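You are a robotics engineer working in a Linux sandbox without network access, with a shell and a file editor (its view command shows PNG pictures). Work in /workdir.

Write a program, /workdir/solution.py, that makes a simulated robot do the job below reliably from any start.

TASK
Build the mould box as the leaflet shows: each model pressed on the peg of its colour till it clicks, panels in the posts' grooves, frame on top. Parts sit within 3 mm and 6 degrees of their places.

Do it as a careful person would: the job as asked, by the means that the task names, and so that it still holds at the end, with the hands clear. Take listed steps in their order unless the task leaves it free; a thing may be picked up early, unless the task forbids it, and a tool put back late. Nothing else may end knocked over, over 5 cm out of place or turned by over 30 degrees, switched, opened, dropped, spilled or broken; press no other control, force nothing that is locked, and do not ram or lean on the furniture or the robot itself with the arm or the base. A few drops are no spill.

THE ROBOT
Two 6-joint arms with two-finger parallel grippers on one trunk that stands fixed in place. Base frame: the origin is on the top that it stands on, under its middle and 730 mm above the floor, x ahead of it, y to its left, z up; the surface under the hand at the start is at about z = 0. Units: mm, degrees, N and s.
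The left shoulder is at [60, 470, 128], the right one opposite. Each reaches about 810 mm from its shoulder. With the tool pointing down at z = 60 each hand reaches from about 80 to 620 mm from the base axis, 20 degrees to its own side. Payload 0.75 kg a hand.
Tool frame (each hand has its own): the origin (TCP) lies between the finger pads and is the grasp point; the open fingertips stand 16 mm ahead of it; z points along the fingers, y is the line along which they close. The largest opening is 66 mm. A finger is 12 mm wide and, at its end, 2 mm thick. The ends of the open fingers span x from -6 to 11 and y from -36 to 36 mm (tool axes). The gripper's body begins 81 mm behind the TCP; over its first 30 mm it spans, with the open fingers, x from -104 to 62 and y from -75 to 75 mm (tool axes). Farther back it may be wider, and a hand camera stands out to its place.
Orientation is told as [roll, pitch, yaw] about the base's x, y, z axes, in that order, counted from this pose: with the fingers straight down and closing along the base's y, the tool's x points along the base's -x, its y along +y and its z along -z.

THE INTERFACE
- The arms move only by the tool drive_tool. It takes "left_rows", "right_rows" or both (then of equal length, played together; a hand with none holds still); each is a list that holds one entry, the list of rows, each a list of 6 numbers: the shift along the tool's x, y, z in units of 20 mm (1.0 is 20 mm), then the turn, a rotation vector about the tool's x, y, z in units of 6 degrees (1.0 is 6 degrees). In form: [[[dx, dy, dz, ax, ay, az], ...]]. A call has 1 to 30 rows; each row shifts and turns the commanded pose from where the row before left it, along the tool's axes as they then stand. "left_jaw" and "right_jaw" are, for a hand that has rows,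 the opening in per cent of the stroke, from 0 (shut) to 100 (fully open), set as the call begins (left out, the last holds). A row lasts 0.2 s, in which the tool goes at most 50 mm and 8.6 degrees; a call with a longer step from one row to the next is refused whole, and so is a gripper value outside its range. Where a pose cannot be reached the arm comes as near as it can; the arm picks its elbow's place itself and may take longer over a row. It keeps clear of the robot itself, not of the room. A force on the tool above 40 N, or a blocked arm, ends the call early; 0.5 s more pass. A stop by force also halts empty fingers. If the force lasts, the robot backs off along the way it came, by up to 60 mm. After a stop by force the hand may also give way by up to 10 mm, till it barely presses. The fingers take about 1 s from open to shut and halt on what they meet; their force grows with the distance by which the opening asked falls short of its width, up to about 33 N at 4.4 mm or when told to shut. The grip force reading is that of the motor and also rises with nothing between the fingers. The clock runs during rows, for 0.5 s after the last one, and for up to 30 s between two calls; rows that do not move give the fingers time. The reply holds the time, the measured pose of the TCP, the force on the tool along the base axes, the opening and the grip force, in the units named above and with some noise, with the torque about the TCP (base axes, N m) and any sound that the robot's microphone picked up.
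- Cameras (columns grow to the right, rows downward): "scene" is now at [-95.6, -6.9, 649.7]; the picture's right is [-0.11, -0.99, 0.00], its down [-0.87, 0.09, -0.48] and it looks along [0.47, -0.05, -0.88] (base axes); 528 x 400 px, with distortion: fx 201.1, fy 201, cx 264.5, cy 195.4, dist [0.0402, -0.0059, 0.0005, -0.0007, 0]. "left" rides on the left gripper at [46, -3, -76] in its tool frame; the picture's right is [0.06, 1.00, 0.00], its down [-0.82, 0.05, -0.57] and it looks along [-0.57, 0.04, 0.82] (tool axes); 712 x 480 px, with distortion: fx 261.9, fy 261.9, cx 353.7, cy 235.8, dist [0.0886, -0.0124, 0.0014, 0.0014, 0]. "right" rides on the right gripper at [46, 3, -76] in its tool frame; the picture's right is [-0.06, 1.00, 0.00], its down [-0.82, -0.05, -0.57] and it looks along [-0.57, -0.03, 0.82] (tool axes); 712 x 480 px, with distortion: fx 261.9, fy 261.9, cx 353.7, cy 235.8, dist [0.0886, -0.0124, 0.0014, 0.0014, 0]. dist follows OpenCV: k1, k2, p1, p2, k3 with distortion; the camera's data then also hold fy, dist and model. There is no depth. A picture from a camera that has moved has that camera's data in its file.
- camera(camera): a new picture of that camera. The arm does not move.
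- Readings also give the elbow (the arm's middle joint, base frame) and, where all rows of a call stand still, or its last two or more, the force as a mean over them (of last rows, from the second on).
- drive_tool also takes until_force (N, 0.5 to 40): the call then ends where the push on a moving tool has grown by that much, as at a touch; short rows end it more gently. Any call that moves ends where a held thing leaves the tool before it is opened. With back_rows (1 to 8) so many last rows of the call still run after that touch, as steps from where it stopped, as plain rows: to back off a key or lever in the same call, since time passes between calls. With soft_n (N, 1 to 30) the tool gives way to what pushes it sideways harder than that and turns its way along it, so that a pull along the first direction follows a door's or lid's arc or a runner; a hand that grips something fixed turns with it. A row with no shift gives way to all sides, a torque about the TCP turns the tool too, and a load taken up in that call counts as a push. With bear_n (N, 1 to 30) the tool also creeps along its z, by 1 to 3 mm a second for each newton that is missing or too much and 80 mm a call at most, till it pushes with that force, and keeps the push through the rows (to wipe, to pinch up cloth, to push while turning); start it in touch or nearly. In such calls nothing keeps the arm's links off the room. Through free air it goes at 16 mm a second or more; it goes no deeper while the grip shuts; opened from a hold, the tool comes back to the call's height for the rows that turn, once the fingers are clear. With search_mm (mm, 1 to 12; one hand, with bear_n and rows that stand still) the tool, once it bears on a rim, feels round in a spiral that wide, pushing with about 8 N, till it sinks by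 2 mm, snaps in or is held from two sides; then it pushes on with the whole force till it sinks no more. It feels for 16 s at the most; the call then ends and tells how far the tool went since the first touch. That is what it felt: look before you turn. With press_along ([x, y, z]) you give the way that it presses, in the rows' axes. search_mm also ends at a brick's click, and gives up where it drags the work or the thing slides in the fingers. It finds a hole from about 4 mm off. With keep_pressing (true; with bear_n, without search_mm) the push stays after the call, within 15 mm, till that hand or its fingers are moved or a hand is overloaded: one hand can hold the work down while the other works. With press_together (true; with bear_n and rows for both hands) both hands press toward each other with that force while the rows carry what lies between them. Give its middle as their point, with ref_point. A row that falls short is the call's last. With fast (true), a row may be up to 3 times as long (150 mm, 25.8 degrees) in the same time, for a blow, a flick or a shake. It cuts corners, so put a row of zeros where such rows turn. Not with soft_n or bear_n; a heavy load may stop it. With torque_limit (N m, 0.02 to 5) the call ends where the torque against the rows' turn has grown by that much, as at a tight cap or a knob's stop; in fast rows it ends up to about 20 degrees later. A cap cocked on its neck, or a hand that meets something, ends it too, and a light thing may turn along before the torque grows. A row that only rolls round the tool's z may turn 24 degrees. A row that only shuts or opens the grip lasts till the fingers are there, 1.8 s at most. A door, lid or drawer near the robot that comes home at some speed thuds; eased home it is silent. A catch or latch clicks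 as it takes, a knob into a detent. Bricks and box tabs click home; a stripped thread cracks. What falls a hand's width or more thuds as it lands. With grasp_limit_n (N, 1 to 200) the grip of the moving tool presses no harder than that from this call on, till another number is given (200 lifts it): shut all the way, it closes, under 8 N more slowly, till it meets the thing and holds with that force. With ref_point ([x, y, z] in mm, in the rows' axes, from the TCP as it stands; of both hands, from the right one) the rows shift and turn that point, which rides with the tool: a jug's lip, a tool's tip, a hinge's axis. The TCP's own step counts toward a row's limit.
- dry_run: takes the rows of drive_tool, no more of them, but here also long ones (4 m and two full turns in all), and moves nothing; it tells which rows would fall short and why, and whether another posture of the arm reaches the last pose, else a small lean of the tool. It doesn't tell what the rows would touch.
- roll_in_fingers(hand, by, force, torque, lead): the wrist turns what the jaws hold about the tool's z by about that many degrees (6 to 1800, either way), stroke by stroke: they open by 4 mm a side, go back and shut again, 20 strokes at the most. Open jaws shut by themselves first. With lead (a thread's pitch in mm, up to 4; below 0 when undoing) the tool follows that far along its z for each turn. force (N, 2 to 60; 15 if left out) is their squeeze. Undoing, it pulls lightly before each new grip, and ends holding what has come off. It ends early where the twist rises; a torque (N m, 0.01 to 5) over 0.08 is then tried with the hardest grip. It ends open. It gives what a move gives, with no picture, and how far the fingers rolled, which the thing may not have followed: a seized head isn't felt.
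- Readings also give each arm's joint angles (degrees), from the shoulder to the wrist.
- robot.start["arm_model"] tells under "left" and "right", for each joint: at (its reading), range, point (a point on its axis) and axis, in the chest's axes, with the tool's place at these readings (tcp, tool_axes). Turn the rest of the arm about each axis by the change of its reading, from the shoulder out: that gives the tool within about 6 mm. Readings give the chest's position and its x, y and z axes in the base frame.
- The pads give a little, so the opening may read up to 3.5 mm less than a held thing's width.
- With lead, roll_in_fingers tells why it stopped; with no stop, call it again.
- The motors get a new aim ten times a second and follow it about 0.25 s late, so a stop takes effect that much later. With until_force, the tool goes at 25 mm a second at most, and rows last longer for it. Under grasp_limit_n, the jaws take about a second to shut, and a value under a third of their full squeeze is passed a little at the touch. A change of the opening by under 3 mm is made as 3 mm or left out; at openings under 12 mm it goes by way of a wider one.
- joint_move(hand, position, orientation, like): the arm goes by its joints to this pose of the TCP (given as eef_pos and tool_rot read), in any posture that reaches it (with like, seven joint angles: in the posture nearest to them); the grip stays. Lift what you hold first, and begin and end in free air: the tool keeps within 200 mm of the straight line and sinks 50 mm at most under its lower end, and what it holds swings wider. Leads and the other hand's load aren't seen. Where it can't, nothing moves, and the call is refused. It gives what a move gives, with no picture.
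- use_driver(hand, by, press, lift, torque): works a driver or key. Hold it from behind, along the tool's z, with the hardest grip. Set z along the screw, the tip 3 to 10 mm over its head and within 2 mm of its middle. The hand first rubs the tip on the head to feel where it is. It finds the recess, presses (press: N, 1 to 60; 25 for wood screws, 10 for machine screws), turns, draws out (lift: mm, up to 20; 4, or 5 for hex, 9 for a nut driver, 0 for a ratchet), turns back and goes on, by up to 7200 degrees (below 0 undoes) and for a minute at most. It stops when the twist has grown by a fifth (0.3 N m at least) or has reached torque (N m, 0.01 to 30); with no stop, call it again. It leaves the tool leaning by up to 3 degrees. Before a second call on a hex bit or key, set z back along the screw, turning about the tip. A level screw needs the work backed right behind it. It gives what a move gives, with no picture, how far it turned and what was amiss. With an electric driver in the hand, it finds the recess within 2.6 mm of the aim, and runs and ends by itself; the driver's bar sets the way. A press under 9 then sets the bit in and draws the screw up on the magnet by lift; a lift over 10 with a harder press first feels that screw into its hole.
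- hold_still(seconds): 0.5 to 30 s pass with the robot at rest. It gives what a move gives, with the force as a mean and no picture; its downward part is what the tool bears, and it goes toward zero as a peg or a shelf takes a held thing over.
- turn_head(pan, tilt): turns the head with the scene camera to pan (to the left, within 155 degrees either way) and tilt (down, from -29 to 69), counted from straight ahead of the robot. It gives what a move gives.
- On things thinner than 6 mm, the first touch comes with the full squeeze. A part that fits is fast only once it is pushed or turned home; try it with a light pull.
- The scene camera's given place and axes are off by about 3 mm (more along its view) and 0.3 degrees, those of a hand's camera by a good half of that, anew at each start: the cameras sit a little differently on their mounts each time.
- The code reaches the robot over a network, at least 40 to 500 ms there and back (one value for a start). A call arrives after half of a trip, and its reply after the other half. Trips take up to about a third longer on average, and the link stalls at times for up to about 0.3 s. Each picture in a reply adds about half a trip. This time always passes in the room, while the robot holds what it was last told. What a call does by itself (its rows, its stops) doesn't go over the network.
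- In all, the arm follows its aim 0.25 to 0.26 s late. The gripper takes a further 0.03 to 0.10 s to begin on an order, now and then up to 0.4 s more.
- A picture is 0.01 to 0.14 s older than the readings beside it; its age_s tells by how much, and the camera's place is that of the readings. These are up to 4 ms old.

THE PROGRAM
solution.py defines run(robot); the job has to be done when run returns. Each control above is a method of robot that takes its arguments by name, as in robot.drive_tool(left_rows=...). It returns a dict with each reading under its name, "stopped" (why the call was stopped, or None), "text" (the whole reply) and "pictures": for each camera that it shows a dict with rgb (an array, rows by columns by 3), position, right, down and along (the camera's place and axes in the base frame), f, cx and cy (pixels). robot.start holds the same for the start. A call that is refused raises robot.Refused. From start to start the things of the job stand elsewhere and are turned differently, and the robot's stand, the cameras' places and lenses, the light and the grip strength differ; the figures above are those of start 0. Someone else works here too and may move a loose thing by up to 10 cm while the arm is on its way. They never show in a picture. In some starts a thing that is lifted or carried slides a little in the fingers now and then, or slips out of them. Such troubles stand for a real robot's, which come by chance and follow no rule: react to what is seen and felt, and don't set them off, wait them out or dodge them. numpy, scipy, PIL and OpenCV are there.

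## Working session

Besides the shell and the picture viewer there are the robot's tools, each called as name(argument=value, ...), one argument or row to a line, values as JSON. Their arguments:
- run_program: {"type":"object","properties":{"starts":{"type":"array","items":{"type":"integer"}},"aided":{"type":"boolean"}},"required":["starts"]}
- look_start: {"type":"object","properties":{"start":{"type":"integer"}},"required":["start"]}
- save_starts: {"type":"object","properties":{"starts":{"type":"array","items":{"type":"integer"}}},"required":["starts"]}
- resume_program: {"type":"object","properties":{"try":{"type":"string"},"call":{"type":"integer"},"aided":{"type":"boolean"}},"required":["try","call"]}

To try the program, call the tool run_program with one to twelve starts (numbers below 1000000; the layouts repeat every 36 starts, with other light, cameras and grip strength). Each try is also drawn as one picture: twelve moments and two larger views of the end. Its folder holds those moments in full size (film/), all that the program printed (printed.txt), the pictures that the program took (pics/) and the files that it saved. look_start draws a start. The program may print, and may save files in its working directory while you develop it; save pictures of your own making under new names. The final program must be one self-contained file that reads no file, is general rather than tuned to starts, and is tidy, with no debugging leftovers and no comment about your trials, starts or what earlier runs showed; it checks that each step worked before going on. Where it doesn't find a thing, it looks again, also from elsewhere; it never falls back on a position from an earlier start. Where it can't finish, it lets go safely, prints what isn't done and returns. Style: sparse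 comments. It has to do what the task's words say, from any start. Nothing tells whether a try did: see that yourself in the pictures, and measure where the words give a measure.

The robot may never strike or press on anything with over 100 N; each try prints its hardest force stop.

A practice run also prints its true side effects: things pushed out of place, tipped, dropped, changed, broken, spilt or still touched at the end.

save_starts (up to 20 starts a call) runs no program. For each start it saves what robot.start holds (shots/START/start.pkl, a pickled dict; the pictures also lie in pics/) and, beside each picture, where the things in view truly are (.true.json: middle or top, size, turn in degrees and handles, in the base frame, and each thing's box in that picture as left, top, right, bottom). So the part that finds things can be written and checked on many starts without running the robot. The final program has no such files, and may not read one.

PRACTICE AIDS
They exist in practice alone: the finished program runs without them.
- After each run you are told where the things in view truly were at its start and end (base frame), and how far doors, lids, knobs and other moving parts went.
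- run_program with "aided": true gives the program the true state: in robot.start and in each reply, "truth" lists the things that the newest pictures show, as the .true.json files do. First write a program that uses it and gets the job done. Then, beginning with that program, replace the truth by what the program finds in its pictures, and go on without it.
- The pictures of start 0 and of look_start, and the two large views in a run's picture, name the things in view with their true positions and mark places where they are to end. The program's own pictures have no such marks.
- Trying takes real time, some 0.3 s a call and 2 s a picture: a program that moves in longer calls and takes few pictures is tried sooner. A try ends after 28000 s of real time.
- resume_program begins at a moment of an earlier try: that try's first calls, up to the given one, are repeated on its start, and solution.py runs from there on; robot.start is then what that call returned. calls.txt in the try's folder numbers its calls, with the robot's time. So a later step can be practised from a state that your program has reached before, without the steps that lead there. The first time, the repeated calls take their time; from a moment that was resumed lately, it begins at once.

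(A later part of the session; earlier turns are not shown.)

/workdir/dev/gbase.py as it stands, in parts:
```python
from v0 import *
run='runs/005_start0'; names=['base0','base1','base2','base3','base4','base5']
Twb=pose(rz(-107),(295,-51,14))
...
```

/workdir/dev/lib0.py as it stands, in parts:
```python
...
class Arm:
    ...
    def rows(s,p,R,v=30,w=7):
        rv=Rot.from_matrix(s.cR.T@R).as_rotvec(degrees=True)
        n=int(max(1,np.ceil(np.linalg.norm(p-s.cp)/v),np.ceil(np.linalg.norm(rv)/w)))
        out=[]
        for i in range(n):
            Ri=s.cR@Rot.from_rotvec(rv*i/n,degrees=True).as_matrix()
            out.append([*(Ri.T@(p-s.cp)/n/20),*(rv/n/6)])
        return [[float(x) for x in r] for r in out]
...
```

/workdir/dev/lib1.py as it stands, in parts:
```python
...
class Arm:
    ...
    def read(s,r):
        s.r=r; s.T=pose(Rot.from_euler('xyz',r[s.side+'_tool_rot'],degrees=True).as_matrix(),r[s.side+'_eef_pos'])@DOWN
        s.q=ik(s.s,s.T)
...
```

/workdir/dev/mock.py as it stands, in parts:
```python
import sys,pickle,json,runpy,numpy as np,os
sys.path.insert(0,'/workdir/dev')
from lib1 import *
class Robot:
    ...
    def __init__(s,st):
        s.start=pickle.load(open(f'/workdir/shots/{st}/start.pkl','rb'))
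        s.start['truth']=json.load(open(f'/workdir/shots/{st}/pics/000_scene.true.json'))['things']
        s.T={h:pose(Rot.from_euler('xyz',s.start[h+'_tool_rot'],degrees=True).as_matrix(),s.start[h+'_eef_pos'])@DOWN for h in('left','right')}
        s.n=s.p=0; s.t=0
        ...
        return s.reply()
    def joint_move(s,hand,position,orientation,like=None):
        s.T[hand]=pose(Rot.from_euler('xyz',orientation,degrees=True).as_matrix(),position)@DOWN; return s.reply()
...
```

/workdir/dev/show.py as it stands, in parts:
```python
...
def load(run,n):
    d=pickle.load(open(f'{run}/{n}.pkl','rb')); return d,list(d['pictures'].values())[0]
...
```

View /workdir/view/a.png

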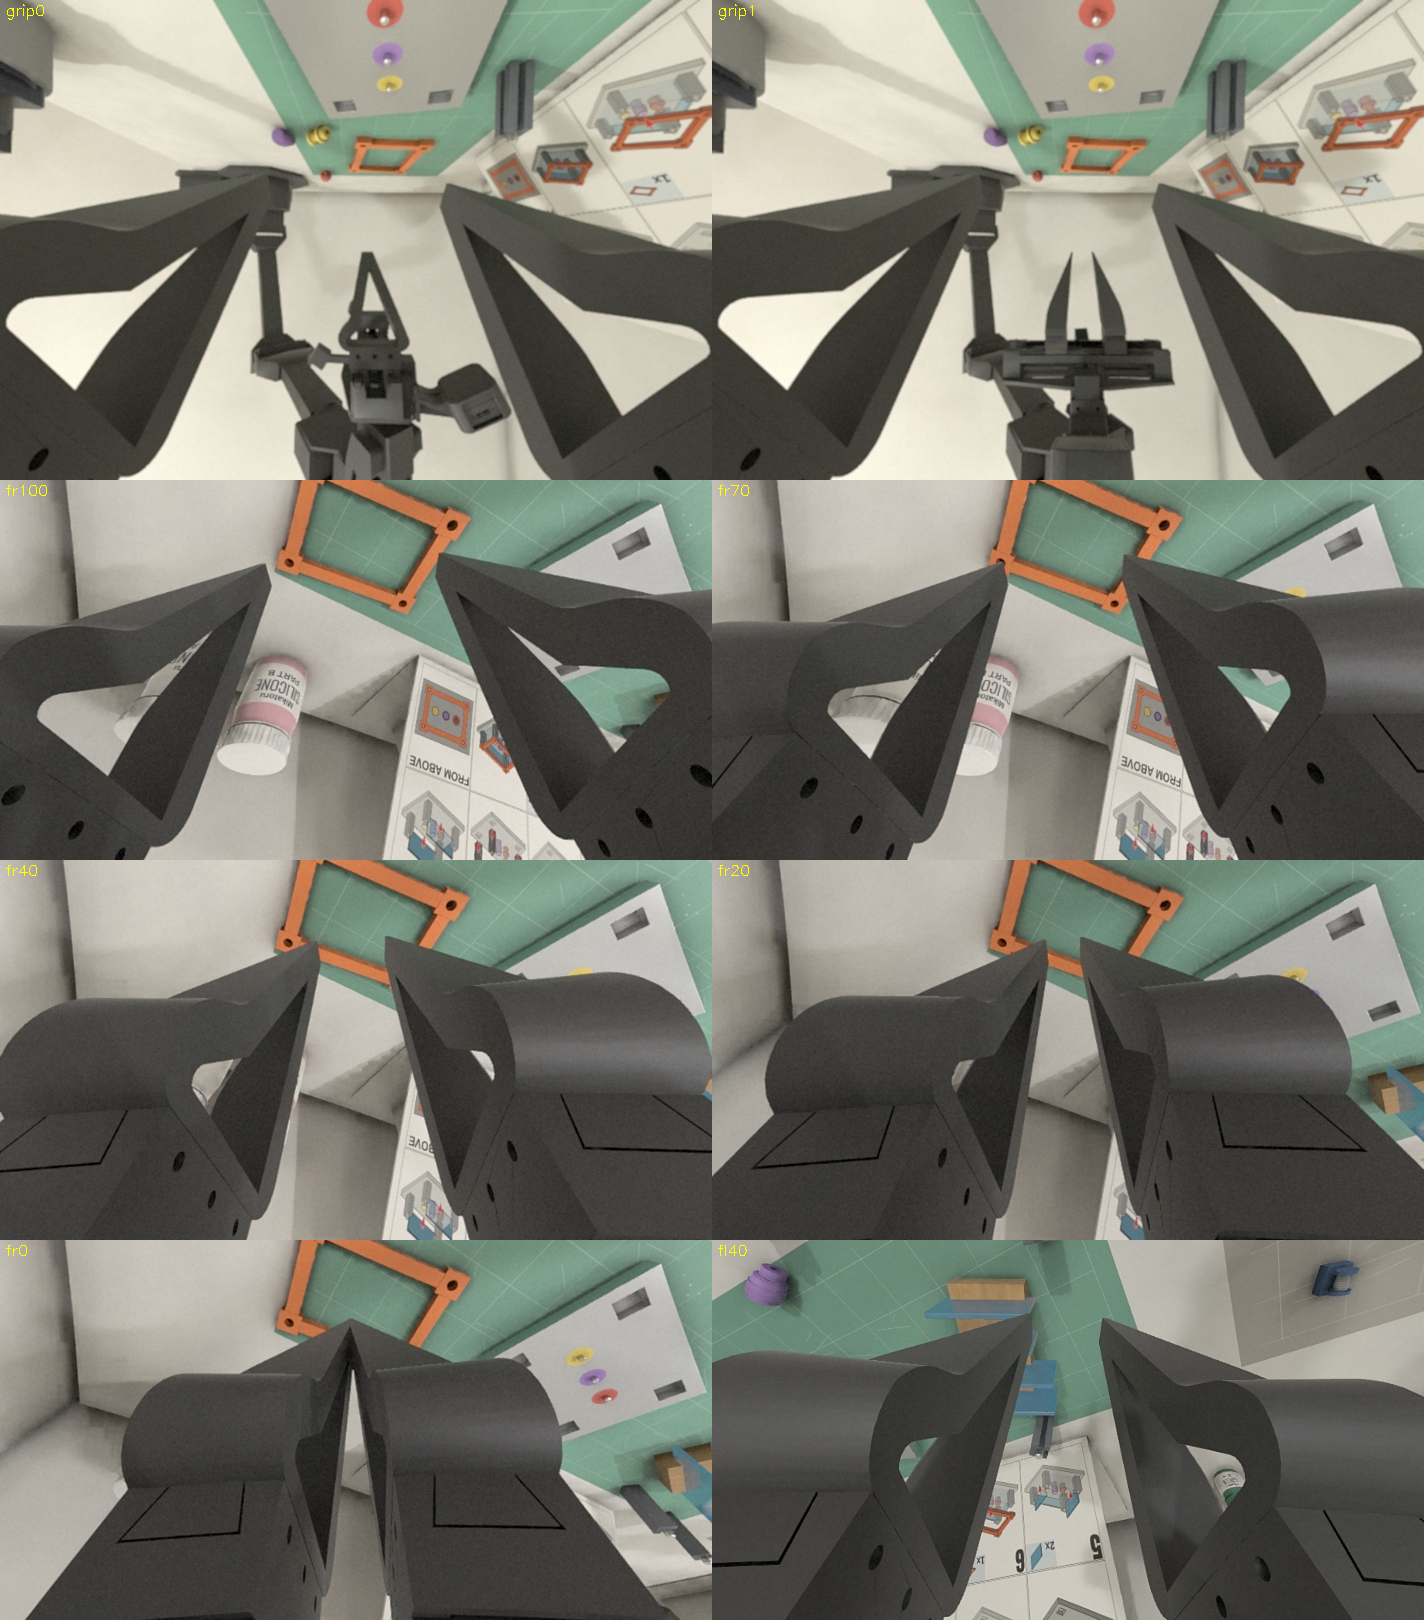

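```bash
cd /workdir; python3 - <<'E'
import cv2,numpy as np,pickle
ims=[]
for s in (11,22,27,28,7,30):
    im=pickle.load(open(f'shots/{s}/start.pkl','rb'))['pictures']['scene']['rgb'][20:330,:,::-1]
    im=cv2.resize(im,None,fx=1.6,fy=1.6,interpolation=cv2.INTER_CUBIC); cv2.putText(im,str(s),(5,15),0,.6,(0,255,255)); ims.append(im)
cv2.imwrite('view/a.png',np.vstack([np.hstack(ims[i:i+2]) for i in (0,2,4)]))
E
```

```text
(no output)
```

View /workdir/view/a.png

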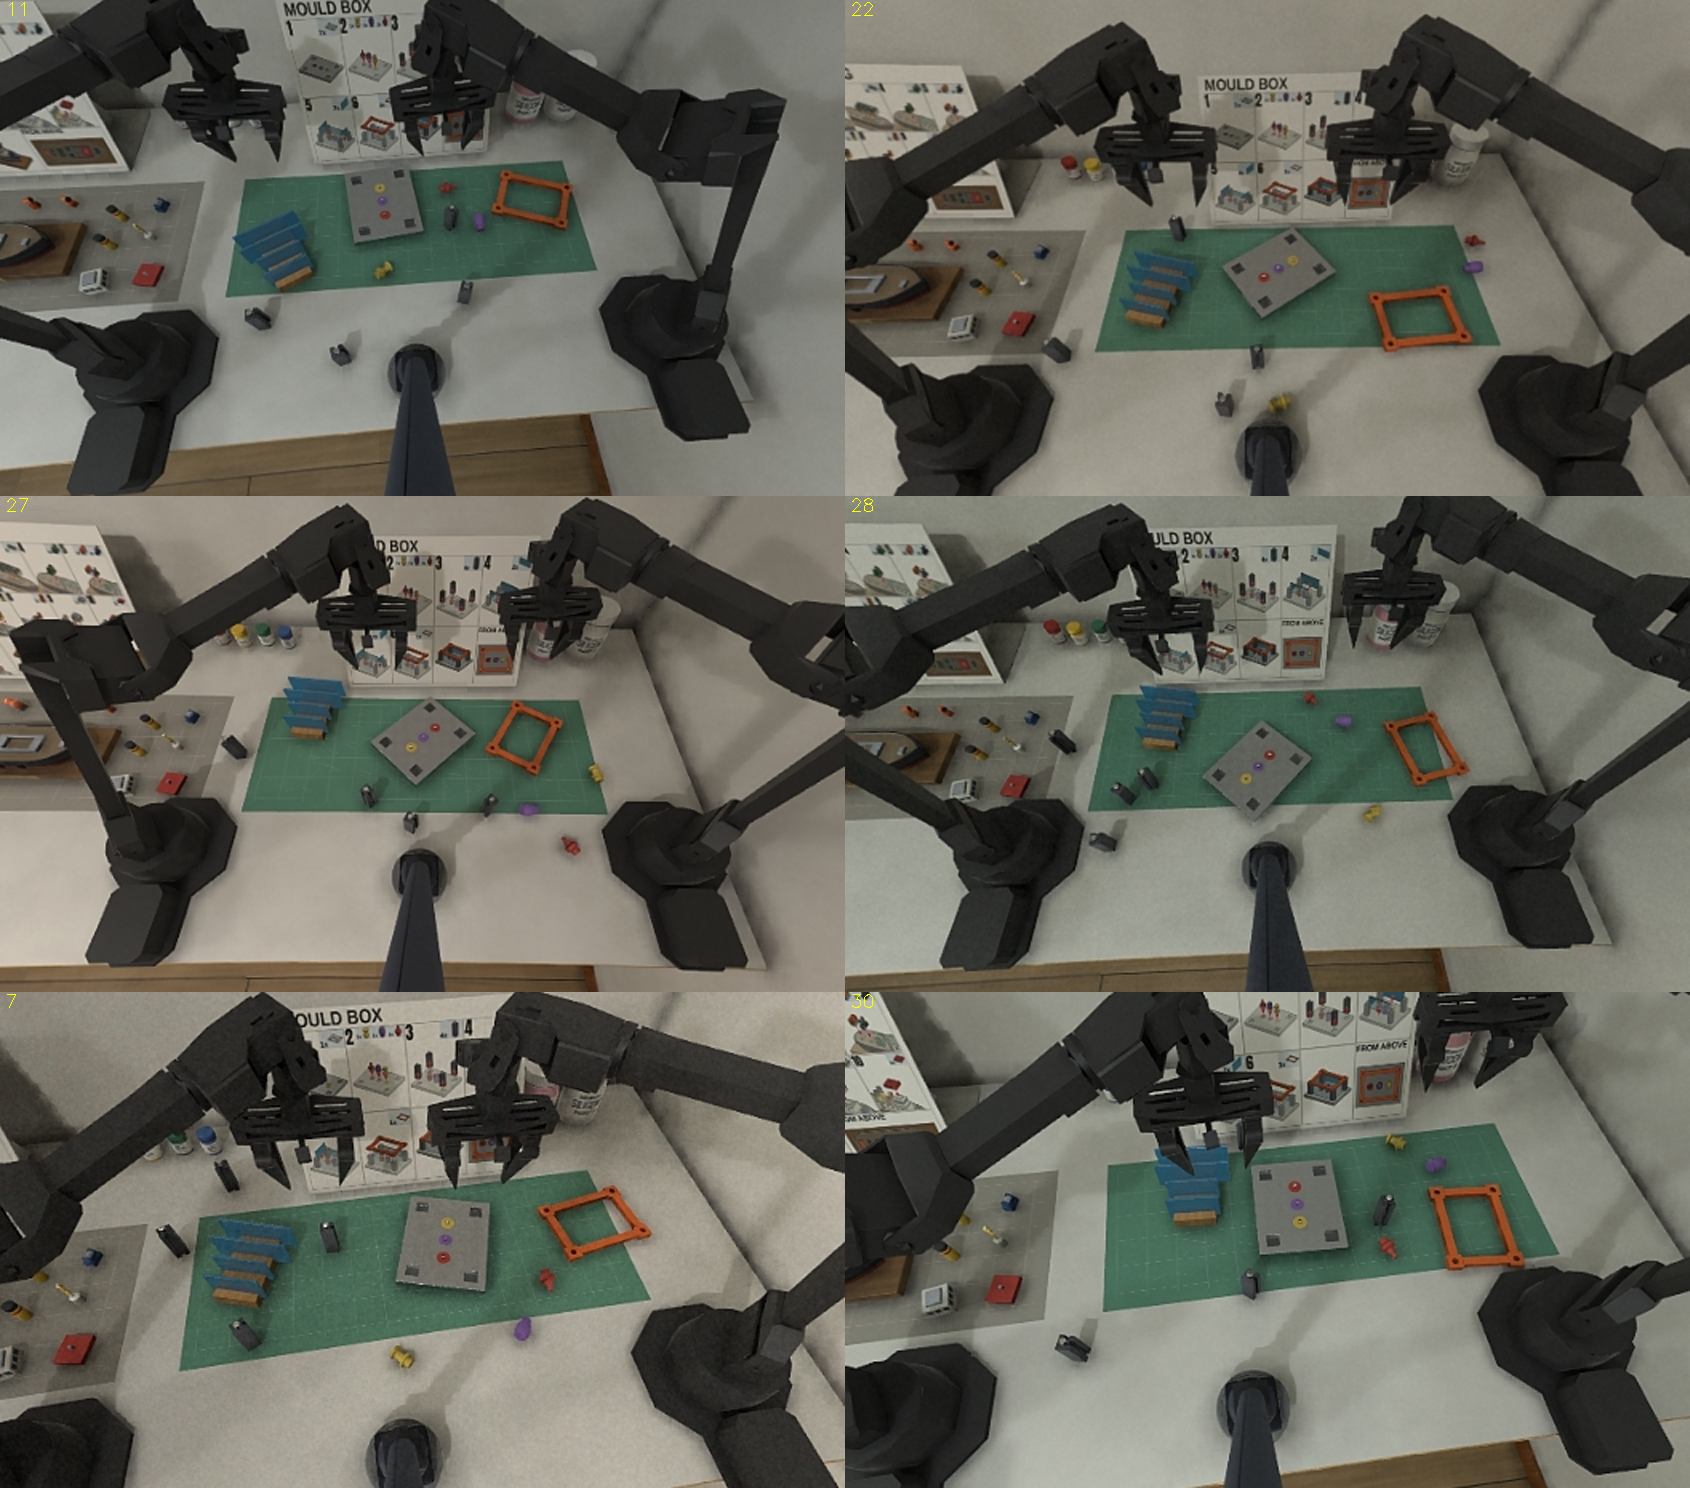

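```bash
cd /workdir; cat > src/a_math.py <<'E'
"""Builds the mould box: models on their pegs, posts, long panels, short panels, frame."""
import itertools

import cv2
import numpy as np
from scipy.optimize import least_squares
from scipy.spatial import ConvexHull
from scipy.spatial.transform import Rotation

norm = np.linalg.norm
inv = np.linalg.inv


# ---------------------------------------------------------------- poses (mm, degrees)

def turn(axis, angle):
    a = np.radians(np.asarray(angle, float))
    i, j = (axis + 1) % 3, (axis + 2) % 3
    T = np.zeros(a.shape + (4, 4))
    T[..., axis, axis] = T[..., 3, 3] = 1
    T[..., i, i] = T[..., j, j] = np.cos(a)
    T[..., j, i], T[..., i, j] = np.sin(a), -np.sin(a)
    return T


def rx(angle):
    return turn(0, angle)


def ry(angle):
    return turn(1, angle)


def rz(angle):
    return turn(2, angle)


def pose(R, p):
    T = np.eye(4)
    T[:3, :3], T[:3, 3] = R, p
    return T


def shift(x=0.0, y=0.0, z=0.0):
    return pose(np.eye(3), (x, y, z))


def twist(d):
    return pose(Rotation.from_rotvec(np.radians(d[3:])).as_matrix(), d[:3])


def untwist(T):
    return np.r_[T[:3, 3], Rotation.from_matrix(T[:3, :3]).as_rotvec(degrees=True)]


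def apply(T, points):
    offset = T[..., None, :3, 3] if T.ndim > 2 else T[:3, 3]
    return np.asarray(points, float) @ np.swapaxes(T[..., :3, :3], -1, -2) + offset


def nudge(T, d):
    """T shifted along, and turned about its own origin round, the world's axes."""
    return pose(twist(d)[:3, :3] @ T[:3, :3], T[:3, 3] + d[:3])


def change(A, B):
    """The nudge that takes A to B."""
    return np.r_[B[:3, 3] - A[:3, 3], untwist(B @ inv(A))[3:]]


def heading(v):
    return np.degrees(np.arctan2(v[1], v[0]))


def angle_between(a, b):
    return np.degrees(np.arctan2(norm(np.cross(a, b)), np.dot(a, b)))


# ---------------------------------------------------------------- arm kinematics

DOWN = ry(180)
UPPER, FORE, HAND, CRANK = 305.85, 300.0, 199.7, 11.23
LIMITS = np.array([[-170, 170], [-100, 66], [26, 172], [-168, 168], [14, 120], [-168, 168]])


def links(sign, q):
    q = np.asarray(q, float)
    waist = shift(60, -470 * sign, 128) @ rz(sign * q[..., 0])
    shoulder = waist @ ry(q[..., 1])
    elbow = shoulder @ shift(59.55, 0, 300) @ ry(q[..., 2])
    forearm = elbow @ shift(z=FORE) @ rz(sign * q[..., 3])
    wrist = forearm @ ry(q[..., 4])
    return waist, shoulder, elbow, forearm, wrist, wrist @ shift(z=HAND) @ rz(sign * q[..., 5])


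def forward(sign, q):
    return links(sign, q)[-1]


def inverse(sign, T):
    d = T[..., :3, 3] - T[..., :3, 2] * HAND - [60, -470 * sign, 128]
    waist = np.degrees(np.arctan2(d[..., 1], d[..., 0]))
    bend = np.arccos(np.clip(((d * d).sum(-1) - UPPER ** 2 - FORE ** 2) / (2 * UPPER * FORE), -1, 1))
    lean = np.arctan2(np.hypot(d[..., 0], d[..., 1]), d[..., 2])
    lean = np.degrees(lean - np.arctan2(FORE * np.sin(bend), UPPER + FORE * np.cos(bend)))
    bend = np.degrees(bend)
    M = ry(-lean - bend) @ rz(-waist) @ T
    return np.stack([sign * waist, lean - CRANK, bend + CRANK,
                     sign * np.degrees(np.arctan2(M[..., 1, 2], M[..., 0, 2])),
                     np.degrees(np.arccos(np.clip(M[..., 2, 2], -1, 1))),
                     sign * np.degrees(np.arctan2(M[..., 2, 1], -M[..., 2, 0]))], -1)


def within_limits(q):
    return np.minimum(q - LIMITS[:, 0], LIMITS[:, 1] - q).min(-1)


E
cat > src/b_shape.py <<'E'
# ---------------------------------------------------------------- shapes

def segment(a, b, spacing):
    """Points with tangents along a straight edge."""
    a, b = np.array(a, float), np.array(b, float)
    n = max(2, int(norm(b - a) / spacing))
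    t = (np.arange(n) + 0.75) / (n + 0.5)
    return np.c_[a + (b - a) * t[:, None], np.tile((b - a) / norm(b - a), (n, 1))]


def outline(corners, z, spacing):
    return np.vstack([segment((*a, z), (*b, z), spacing) for a, b in zip(corners, np.roll(corners, -1, 0))])


def prism(corners, z0, z1, spacing):
    uprights = [segment((*c, z0), (*c, z1), 1.5 * spacing) for c in corners]
    return np.vstack([outline(corners, z0, spacing), outline(corners, z1, spacing)] + uprights)


def rectangle(hx, hy, x=0.0, y=0.0):
    return np.array([(-hx, -hy), (hx, -hy), (hx, hy), (-hx, hy)], float) + (x, y)


def circle(r, z, n, x=0.0, y=0.0):
    a = np.arange(n) * 2 * np.pi / n
    return np.c_[x + r * np.cos(a), y + r * np.sin(a), np.full(n, z), -np.sin(a), np.cos(a), np.zeros(n)]


def block(x0, x1, y0, y1, z0, z1):
    return np.array(list(itertools.product((x0, x1), (y0, y1), (z0, z1))), float)


class Lathe:
    """A round body on the z axis through (x, y), given as (radius, height) from the bottom up."""

    def __init__(self, profile, x=0.0, y=0.0):
        self.profile, self.centre = np.array(profile, float), np.array([x, y, 0.0])

    def hulls(self):
        rings = [circle(r, z, 12)[:, :3] + self.centre for r, z in self.profile]
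        return [np.vstack([a, b]) for a, b in zip(rings, rings[1:]) if abs(a[0, 2] - b[0, 2]) > 0.3]

    def edges(self, eye):
        """Creases and contour as seen from eye."""
        eye = eye - self.centre
        p = np.vstack([[0, self.profile[0, 1]], self.profile, [0, self.profile[-1, 1]]])
        along = np.diff(p, axis=0)
        length = norm(along, axis=1)
        normal = along[:, ::-1] * [1, -1] / length[:, None]
        found = []
        for (r, z), below, above in zip(self.profile, normal, normal[1:]):
            ring = circle(r, z, int(10 + 2.4 * r))
            facing = np.c_[ring[:, :2] @ eye[:2] / r - r, np.full(len(ring), eye[2] - z)]
            a, b = facing @ below > 0, facing @ above > 0
            found.append(ring[(a != b) | (a & b & (below @ above < 0.75))])
        for start, d, n, size in zip(p, along, normal, length):
            cosine = (start[0] * n[0] - n[1] * (eye[2] - start[1])) / (n[0] * np.hypot(*eye[:2]) + 1e-9)
            if abs(cosine) < 1 and size > 1.2:
                for a in np.arctan2(eye[1], eye[0]) + np.arccos(cosine) * np.array([1, -1]):
                    ends = [(r * np.cos(a), r * np.sin(a), z) for r, z in (start, start + d)]
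                    found.append(segment(*ends, 1.5))
        return np.vstack(found) + np.r_[self.centre, 0, 0, 0]


def planes(points):
    return np.unique(ConvexHull(points).equations.round(4), axis=0)


class Shape:
    """Edges to look for, and convex pieces that hide what lies behind them."""

    def __init__(self, lines=np.zeros((0, 6)), hulls=(), lathes=()):
        self.lines, self.lathes = lines, lathes
        self.hulls = list(hulls) + [h for lathe in lathes for h in lathe.hulls()]
        faces = [planes(h) for h in self.hulls]
        self.first = np.cumsum([0] + [len(f) for f in faces])[:-1]
        self.faces = np.vstack(faces)
        self.corners = np.vstack(self.hulls)
        self.low, self.high = self.corners.min(0), self.corners.max(0)
        self.middle = (self.low + self.high) / 2

    def hides(self, eye, points, margin=-0.12):
        at_eye = self.faces[:, :3] @ eye + self.faces[:, 3] - margin
        rate = (points - eye) @ self.faces[:, :3].T
        t = -at_eye / np.where(abs(rate) < 1e-9, 1e-9, rate)
        enters = np.maximum.reduceat(np.where(rate <= -1e-9, t, 0), self.first, axis=1)
        leaves = np.minimum.reduceat(np.where(rate > -1e-9, t, 1), self.first, axis=1)
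        return (np.maximum(enters, 0) < np.minimum(leaves, 1)).any(1)

    def edges(self, eye):
        found = np.vstack([self.lines] + [lathe.edges(eye) for lathe in self.lathes])
        return found[~self.hides(eye, found[:, :3])]


E
cat > dev/core.py <<'E'
import glob,pickle,json,sys,os
def _load(parts='abc'):
    for f in sorted(glob.glob('/workdir/src/*.py')):
        if os.path.basename(f)[0] in parts: exec(compile(open(f).read(),f,'exec'),globals())
_load(os.environ.get('PARTS','abcdefgh'))
np.set_printoptions(precision=2,suppress=True,linewidth=170)
def load(run,n):
    d=pickle.load(open(f'/workdir/runs/{run}/{n}.pkl','rb')); return d,list(d['pictures'].values())[0]
def canvas(rgb,z=2,gain=1.):
    return cv2.resize((255*np.clip(gain*rgb[...,::-1]/255.,0,1)**.7).astype(np.uint8),None,fx=z,fy=z,interpolation=cv2.INTER_CUBIC)
def dots(im,uv,z=2,col=(0,255,0),r=1.):
    for u in (np.asarray(uv)+.5)*z-.5:
        if abs(u).max()<1e4: cv2.circle(im,tuple((u*16).astype(int)),int(16*r),col,-1,cv2.LINE_AA,4)
    return im
def crop(im,c,h,z):
    x,y=(np.array(c)*z).astype(int); h=int(h*z)
    p=cv2.copyMakeBorder(im,2*h,2*h,2*h,2*h,0); x=np.clip(x,-h,im.shape[1]+h-1); y=np.clip(y,-h,im.shape[0]+h-1)
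    return p[y+h:y+3*h,x+h:x+3*h].copy()
def sheet(ims,nc,name='a'):
    h=max(i.shape[0] for i in ims); w=max(i.shape[1] for i in ims)
    ims=[cv2.copyMakeBorder(i,0,h-i.shape[0],0,w-i.shape[1],0) for i in ims]
    while len(ims)%nc: ims.append(ims[0]*0)
    cv2.imwrite(f'/workdir/view/{name}.png',np.vstack([np.hstack(ims[i:i+nc]) for i in range(0,len(ims),nc)]))
E
python3 - <<'E'
import sys; sys.path.insert(0,'/workdir/dev')
from core import *
ims=[]
def cen(rgb,col):
    h=cv2.cvtColor(cv2.GaussianBlur(rgb,(0,0),1).astype(np.float32)/255,cv2.COLOR_RGB2HSV); H,S=h[...,0],h[...,1]
    m={'r':((H<9)|(H>340))&(S>.45),'y':(H>38)&(H<62)&(S>.45),'p':(H>255)&(H<300)&(S>.25)}[col]&(h[...,2]>.12)
    n,l,st,ce=cv2.connectedComponentsWithStats(m.astype(np.uint8)); return ce[1+np.argmax(st[1:,4])]
for run,ns,c in (('005_start0',['buoy0','buoy1','buoy2'],'r'),('005_start0',['cap0','cap1','cap2'],'y'),('008_start16',['capstan0','capstan1','capstan2','capstan3'],'y'),('005_start0',['cask0','cask1'],'p'),('008_start16',['cask0','cask1','cask2','cask3'],'p')):
    for n in ns:
        rgb=load(run,n)[1]['rgb']; u=cen(rgb,c); im=crop(canvas(rgb,3.5),u,52,3.5); cv2.putText(im,n+str(u.round()),(5,15),0,.5,(0,0,0)); ims.append(im)
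sheet(ims,4)
E
```

```text
(no output)
```

View /workdir/view/a.png

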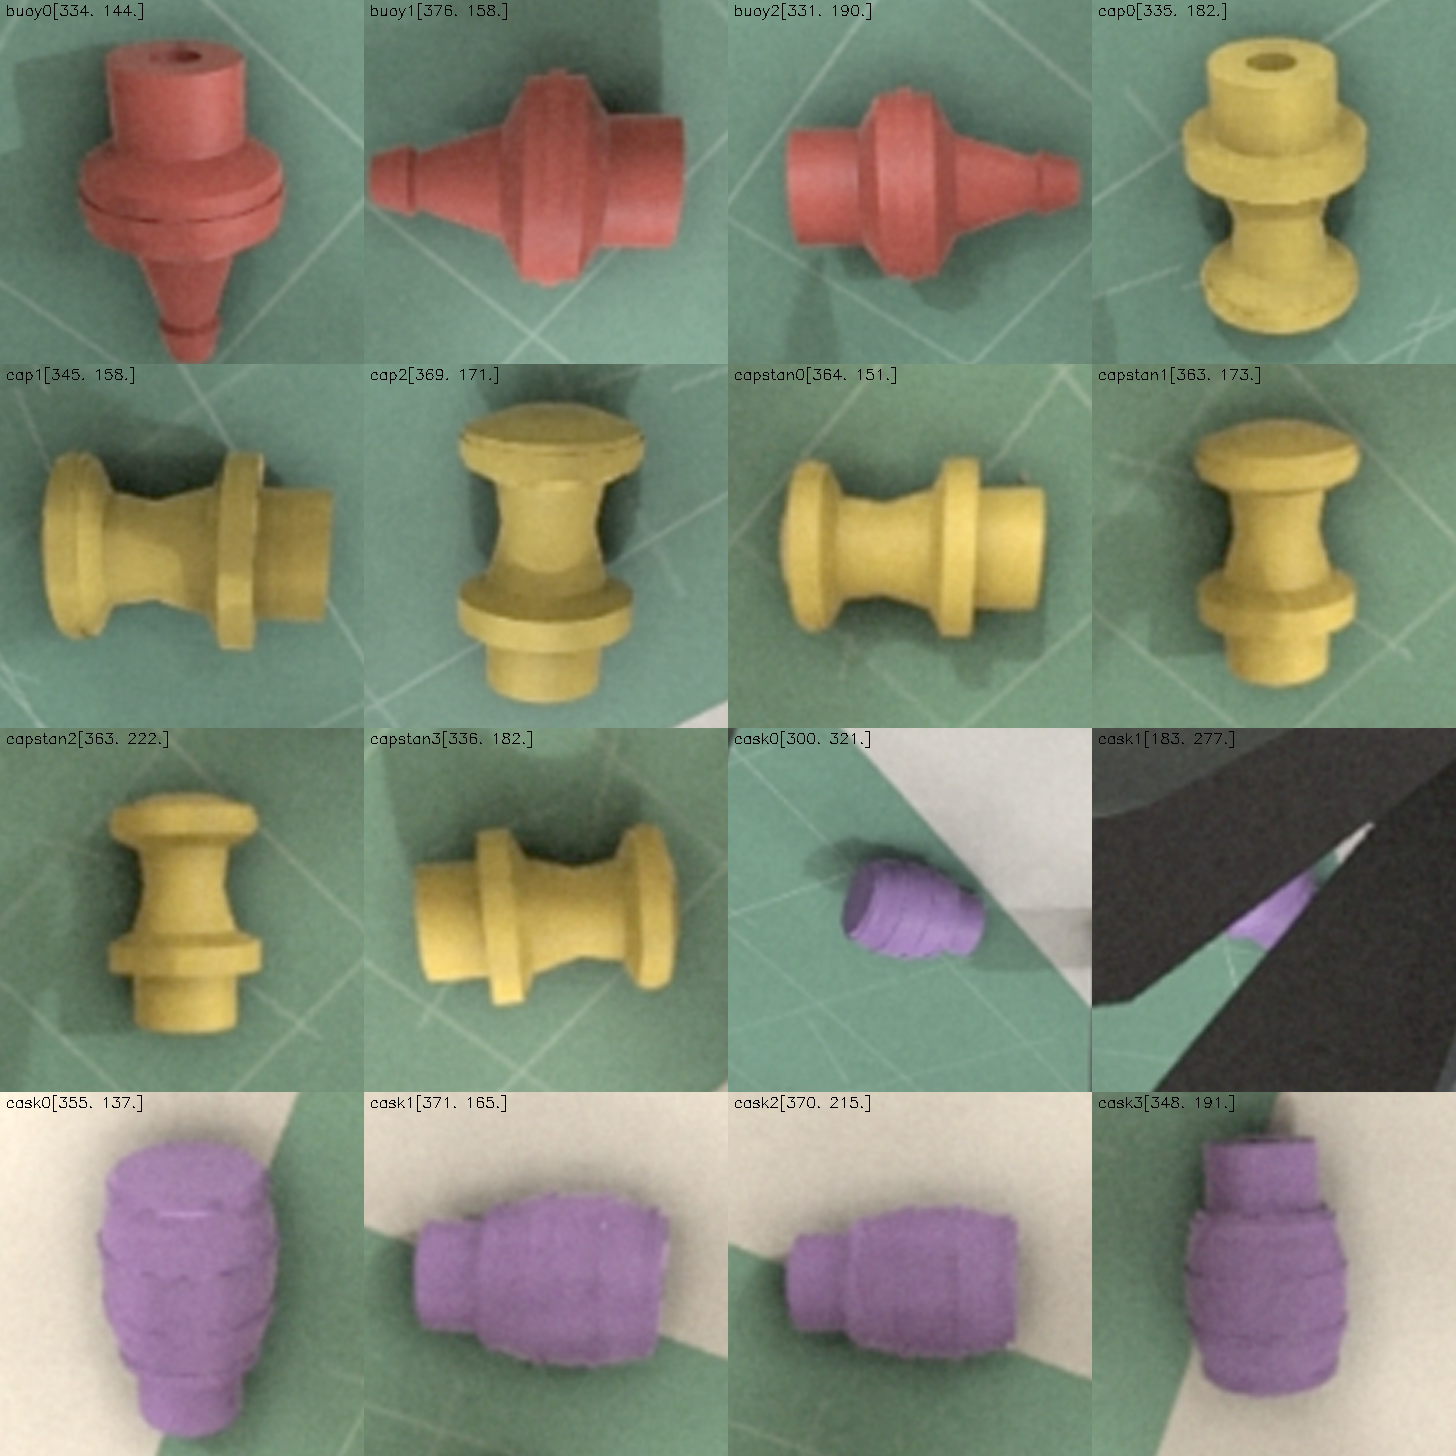

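```bash
cd /workdir; cat > src/d_view.py <<'E'
# ---------------------------------------------------------------- pictures

OPPONENT = np.array([[0.577, 0.577, 0.577], [0.707, -0.707, 0], [0.408, 0.408, -0.816]], np.float32)


def camera_pose(picture):
    R = np.c_[picture["right"], picture["down"], picture["along"]]
    return pose(Rotation.from_matrix(R).as_matrix(), picture["position"])


class View:
    """One picture, its camera's pose T, and the things known to stand in the way."""

    def __init__(self, picture, T=None):
        self.rgb = cv2.GaussianBlur(picture["rgb"].astype(np.float32), (0, 0), 0.7)
        self.image = self.rgb @ OPPONENT.T
        self.size = np.array(self.rgb.shape[1::-1])
        self.f = np.array([picture["f"], picture["fy"]])
        self.c = np.array([picture["cx"], picture["cy"]])
        self.dist = np.array(picture["dist"], float)
        self.T = camera_pose(picture) if T is None else T
        self.blockers = []
        self.grain = 1.0 + 1.6 * np.median(norm(np.diff(self.image, axis=1), axis=2))
        self.ridges = {}

    def project(self, points):
        p = (points - self.T[:3, 3]) @ self.T[:3, :3]
        depth = np.maximum(p[..., 2], 1e-3)
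        x, y = p[..., 0] / depth, p[..., 1] / depth
        r = np.minimum(x * x + y * y, 4)
        k1, k2, p1, p2, k3 = self.dist
        k = 1 + r * (k1 + r * (k2 + r * k3))
        return np.stack([x * k + 2 * p1 * x * y + p2 * (r + 2 * x * x),
                         y * k + p1 * (r + 2 * y * y) + 2 * p2 * x * y], -1) * self.f + self.c

    def rays(self, pixels):
        K = np.array([[self.f[0], 0, self.c[0]], [0, self.f[1], self.c[1]], [0, 0, 1]])
        flat = cv2.undistortPointsIter(np.array(pixels, float).reshape(-1, 1, 2), K, self.dist, None, None, (3, 20, 1e-6))
        return np.c_[flat[:, 0], np.ones(len(flat))] @ self.T[:3, :3].T

    def on_plane(self, pixels, z):
        d = self.rays(pixels)
        return self.T[:3, 3] + d * ((z - self.T[2, 3]) / np.minimum(d[:, 2], -1e-3))[:, None]

    def scale(self, point):
        """Millimetres per pixel."""
        return max((point - self.T[:3, 3]) @ self.T[:3, 2], 20.0) / self.f[0]

    def sees(self, points, but=None):
        uv = self.project(points)
        seen = ((uv > 3) & (uv < self.size - 4)).all(1)
        for shape, T, margin in self.blockers:
            if seen.any() and T is not but:
                back = inv(T)
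                seen[seen] = ~shape.hides(apply(back, self.T[:3, 3]), apply(back, points[seen]), margin)
        return seen

    def edges(self, shape, T, but=None):
        """The shape's visible edge points (own frame), their pixels and their normals in the picture."""
        found = shape.edges(apply(inv(T), self.T[:3, 3]))
        found = found[self.sees(apply(T, found[:, :3]), but)]
        uv = self.project(apply(T, found[:, :3]))
        along = self.project(apply(T, found[:, :3] + 0.1 * found[:, 3:])) - uv
        return found[:, :3], uv, along[:, ::-1] * [1, -1] / (norm(along, axis=1)[:, None] + 1e-9)

    def nearest_edges(self, uv, normal, reach, grey):
        """Distance along each normal to the likeliest edge, and its strength over the grain."""
        t = np.arange(-reach - 1, reach + 1.01, 0.5)
        line = uv[:, None] + normal[:, None] * t[:, None]
        side = (normal[:, ::-1] * [1, -1])[:, None]
        samples = [cv2.remap(self.image, (line + k * side).astype(np.float32), None, cv2.INTER_LINEAR,
                             borderMode=cv2.BORDER_REPLICATE) for k in (-1, 0, 1)]
        profile = sum(samples) * np.array([grey, 1, 1]) / 3
        slope, t = norm(profile[:, 2:] - profile[:, :-2], axis=2), t[1:-1]
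        peak = (slope[:, 1:-1] >= slope[:, :-2]) & (slope[:, 1:-1] > slope[:, 2:])
        capped = np.minimum(slope[:, 1:-1], 4 * self.grain) + 0.15 * slope[:, 1:-1]
        i = np.argmax(capped * peak * np.exp(-0.5 * (t[1:-1] / (0.7 * reach)) ** 2), 1) + 1
        row = np.arange(len(i))
        a, b, c = slope[row, i - 1], slope[row, i], slope[row, i + 1]
        fine = np.clip(0.25 * (c - a) / np.maximum(2 * b - a - c, 1e-6), -0.25, 0.25)
        return t[i] + fine, b * peak[row, i - 1] / self.grain

    def ridge(self, grey):
        """Edge strength for eight directions, for trying many poses at once."""
        if grey not in self.ridges:
            image = self.image * np.array([grey, 1, 1], np.float32)
            gx, gy = (cv2.Sobel(image, -1, i, 1 - i) / 8 for i in (1, 0))
            xx, xy, yy = (gx * gx).sum(2), (gx * gy).sum(2), (gy * gy).sum(2)
            maps = []
            for a in np.arange(8) * np.pi / 8:
                aligned = (xx - yy) * np.cos(2 * a) + 2 * xy * np.sin(2 * a)
                maps.append(cv2.GaussianBlur(aligned / (xx + yy + 2 * self.grain ** 2), (0, 0), 0.7))
            self.ridges[grey] = np.array(maps, np.float32)
        return self.ridges[grey]

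    def support(self, shape, uv, normal):
        way = np.round(np.arctan2(normal[:, 1], normal[:, 0]) * 8 / np.pi).astype(int) % 8
        at = np.clip(np.round(uv).astype(int), 0, self.size - 1)
        return self.ridge(shape.grey)[way, at[..., 1], at[..., 0]]


def fit(views, shape, T, slack, prior=None, reaches=(4, 2.5, 1.5, 1.5), but=None):
    """Lays the shape's edges on the pictures'. slack: the spread of the pose about prior, per world axis.

    Returns the pose, the share of edge points that found an edge, and their number."""
    prior, weight = T if prior is None else prior, 1 / np.array(slack, float) ** 2
    share, count = 0.0, 0
    for reach in reaches:
        terms = []
        for view in views:
            points, uv, normal = view.edges(shape, T, but)
            if len(points):
                miss, strength = view.nearest_edges(uv, normal, reach, shape.grey)
                world = apply(T, points)
                moves = [np.tile(e, (len(world), 1)) for e in np.eye(3)]
                moves += [np.cross(np.radians(e), world - T[:3, 3]) for e in np.eye(3)]
                J = [((view.project(world + 0.01 * m) - uv) * normal).sum(1) * 100 for m in moves]
                terms.append(np.c_[np.array(J).T, miss, strength])
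        if sum(map(len, terms)) < 8:
            return T, 0.0, 0
        terms = np.vstack(terms)
        J, miss, strength = terms[:, :6], terms[:, 6], terms[:, 7]
        trust = np.clip((strength - 0.7) / 2.5, 0, 1) * 3 / (1 + len(miss) / 400)
        d, back = np.zeros(6), change(T, prior)
        for width in reach * np.array([0.7, 0.45, 0.3, 0.25, 0.25]):
            w = trust / (1 + ((miss - J @ d) / width) ** 2)
            d = np.linalg.solve(J.T @ (J * w[:, None]) + np.diag(weight), J.T @ (w * miss) + weight * back)
        T = nudge(T, d)
        share, count = np.mean((abs(miss - J @ d) < 0.7) & (strength > 1.2)), len(miss)
    return T, share, count


def search(view, shape, turns, span, but=None):
    """Slides each of the poses over the level by up to span; returns the best place of each, best first."""
    step = 1.4 * view.scale(turns[0][:3, 3])
    line = np.arange(-int(span / step), int(span / step) + 1) * step
    grid = np.array([(x, y, 0) for x in line for y in line])
    ranked = []
    for T in turns:
        points, uv, normal = view.edges(shape, T, but)
        if len(points) >= 12:
            skip = len(points) // 120 + 1
            pixels = view.project(apply(T, points[::skip]) + grid[:, None])
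            score = view.support(shape, pixels, normal[::skip]).mean(1)
            ranked.append((score.max(), shift(*grid[score.argmax()]) @ T))
    return sorted(ranked, key=lambda entry: -entry[0])


E
sed -i 's/def __init__(self, lines=np.zeros((0, 6)), hulls=(), lathes=()):/def __init__(self, lines=np.zeros((0, 6)), hulls=(), lathes=(), grey=1.0):/; s/self.lines, self.lathes = lines, lathes/self.lines, self.lathes, self.grey = lines, lathes, grey/' src/b_shape.py
cat > dev/bundle.py <<'E'
from core import *
def finger_pts():
    return np.array([(-4,0,16),(5,0,16),(-4,2.5,16),(5,2.5,16),(-38,2.5,-66),(-38,24,-60),(22,2.5,-36),(22,17,-36),(29,3,-48),(29,23,-48),(29,3,-66),(29,25,-66),(-38,25,-80),(22,25,-80),(22,3,-80),(-38,3,-80)],float)
def mkview(run,n):
    d,pic=load(run,n); v=View(pic); side=list(d['pictures'])[0]
    Tt=pose(Rotation.from_euler('xyz',d[side+'_tool_rot'],degrees=True).as_matrix(),d[side+'_eef_pos'])@DOWN
    w=d[side+'_grip_width']/2; F=finger_pts()
    v.blockers=[(Shape(hulls=[(F+[0,w,0])*[1,k,1] for k in(1,-1)]),Tt,2.5)]; v.Tt=Tt; v.d=d
    return v
def bundle(vs,Ts,make,g,reaches=(2.5,1.5,1.5),gs=None):
    """make(g)->Shape with the same sampling for small changes of g"""
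    g=np.array(g,float); n=len(vs); gs=np.ones(len(g)) if gs is None else np.array(gs,float); g0=g.copy()
    from scipy.spatial import cKDTree
    for r in reaches:
        S=make(g); Sg=[make(g+.02*e) for e in np.eye(len(g))]; rows=[]
        for i,(v,T) in enumerate(zip(vs,Ts)):
            P,uv,nr=v.edges(S,T); miss,st=v.nearest_edges(uv,nr,r,S.grey); J=np.zeros((len(P),6*n+len(g)))
            for k in range(6): J[:,6*i+k]=((v.project(apply(nudge(T,np.eye(6)[k]*.01),P))-uv)*nr).sum(1)*100
            for k,S2 in enumerate(Sg):
                E=S2.edges(apply(inv(T),v.T[:3,3]))[:,:3]; dd,j=cKDTree(E).query(P)
                J[:,6*n+k]=((v.project(apply(T,E[j]))-uv)*nr).sum(1)*50*(dd<.3)
            rows.append(np.c_[J,miss,st])
        A=np.vstack(rows); J,miss,st=A[:,:-2],A[:,-2],A[:,-1]; tr=np.clip((st-.7)/2.5,0,1)*3; d=np.zeros(J.shape[1]); W=np.r_[np.full(6*n,.01),1/gs**2]
        for wd in r*np.array([.7,.45,.3,.25,.25]):
            w=tr/(1+((miss-J@d)/wd)**2); H=J.T@(J*w[:,None])+np.diag(W); d=np.linalg.solve(H,J.T@(w*miss)+W*np.r_[np.zeros(6*n),g0-g])
        Ts=[nudge(T,d[6*i:6*i+6]) for i,T in enumerate(Ts)]; g=g+d[6*n:]
    print('g',g,'\nsd',np.sqrt(np.diag(inv(H)))[6*n:],'med',np.median(abs(miss-J@d)[st>1.5]).round(3))
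    return Ts,g
def show(vs,Ts,S,h=55,z=4,nc=3,gain=1.4):
    sheet([crop(dots(canvas(v.rgb,z,gain),v.edges(S,T)[1],z,(0,0,255) if S.grey==1 else (255,0,0)),v.project(apply(T,S.middle)),h,z) for v,T in zip(vs,Ts)],nc)
E
cat > dev/gpost.py <<'E'
from bundle import *
def make(g):
    H,w,d,r,top,ch=g; h=11;w/=2;d=h-d
    C=np.array([(-h,-h),(h,-h),(h,-w),(d,-w),(d,w),(h,w),(h,h),(w,h),(w,d),(-w,d),(-w,h),(-h,h)])
    return Shape(prism(C,0,H,2.03),[block(-h,d,-h,d,0,H),block(0,h,-h,-w,0,H),block(-h,-w,0,h,0,H),block(w,h,w,h,0,H)],[Lathe([(r,H),(r,top-ch),(r-ch,top)])])
g=[62,6,5,4.05,71,1]; S=make(g)
vs=[mkview('005_start0',f'post{i}') for i in range(1,7)]; Ts=[]
for v,u in zip(vs,[(345,165),(345,162),(347,152),(363,163),(367,157),(368,243)]):
    p=v.on_plane([u],40)[0]
    R=search(v,S,[shift(p[0],p[1],1)@rz(a) for a in range(0,360,10)],8)
    res=[fit([v],S,T,[20,20,10,3,3,20]) for s,T in R[:5]]
    print([(round(s,2),round(heading(T[:3,0])),round(f[1],2)) for (s,T),f in zip(R,res)],v.grain)
    Ts.append(max(res,key=lambda f:f[1])[0])
Ts,g=bundle(vs,Ts,make,g,(2.5,1.5,1.5,1.5)); show(vs,Ts,make(g))
for T in Ts: print(untwist(T))
E
cd dev; time python3 gpost.py
```

```text
[(np.float32(0.51), 70, np.float64(0.55)), (np.float32(0.45), 160, np.float64(0.49)), (np.float32(0.41), -20, np.float64(0.57)), (np.float32(0.4), -110, np.float64(0.51)), (np.float32(0.38), 150, np.float64(0.58))] 2.5668051
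[(np.float32(0.44), 70, np.float64(0.73)), (np.float32(0.4), 160, np.float64(0.57)), (np.float32(0.38), -20, np.float64(0.61)), (np.float32(0.37), 80, np.float64(0.58)), (np.float32(0.36), 110, np.float64(0.46))] 2.6563246
[(np.float32(0.45), 70, np.float64(0.78)), (np.float32(0.39), -20, np.float64(0.75)), (np.float32(0.34), 80, np.float64(0.77)), (np.float32(0.33), -10, np.float64(0.73)), (np.float32(0.28), 0, np.float64(0.4))] 2.5511029
[(np.float32(0.45), 160, np.float64(0.66)), (np.float32(0.45), 70, np.float64(0.71)), (np.float32(0.41), -110, np.float64(0.63)), (np.float32(0.4), -20, np.float64(0.71)), (np.float32(0.39), 60, np.float64(0.68))] 2.5497227
[(np.float32(0.5), 70, np.float64(0.69)), (np.float32(0.43), -20, np.float64(0.56)), (np.float32(0.4), 0, np.float64(0.4)), (np.float32(0.4), 60, np.float64(0.52)), (np.float32(0.4), 90, np.float64(0.43))] 2.6038876
[(np.float32(0.48), 170, np.float64(0.55)), (np.float32(0.45), 160, np.float64(0.59)), (np.float32(0.42), 80, np.float64(0.68)), (np.float32(0.41), -100, np.float64(0.56)), (np.float32(0.41), -110, np.float64(0.55))] 2.5072389
g [62.59  6.48  4.75  4.55 71.78  1.27] 
sd [0.52 0.05 0.05 0.02 0.56 0.04] med 0.211
[214.54 317.9   -3.64  -3.87  -0.83 161.44]
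[214.72 317.81  -3.87  -1.87  -2.07  71.04]
[214.77 317.36  -3.1   -2.49  -2.57  71.39]
[214.55 318.24  -3.27  -1.59  -3.09  70.88]
[215.06 318.29  -3.66  -1.89  -3.58  71.95]
[205.69 309.01  -0.33  -0.74  -0.28  78.85]
real	0m4.724s
user	0m4.308s
sys	0m0.951s
```

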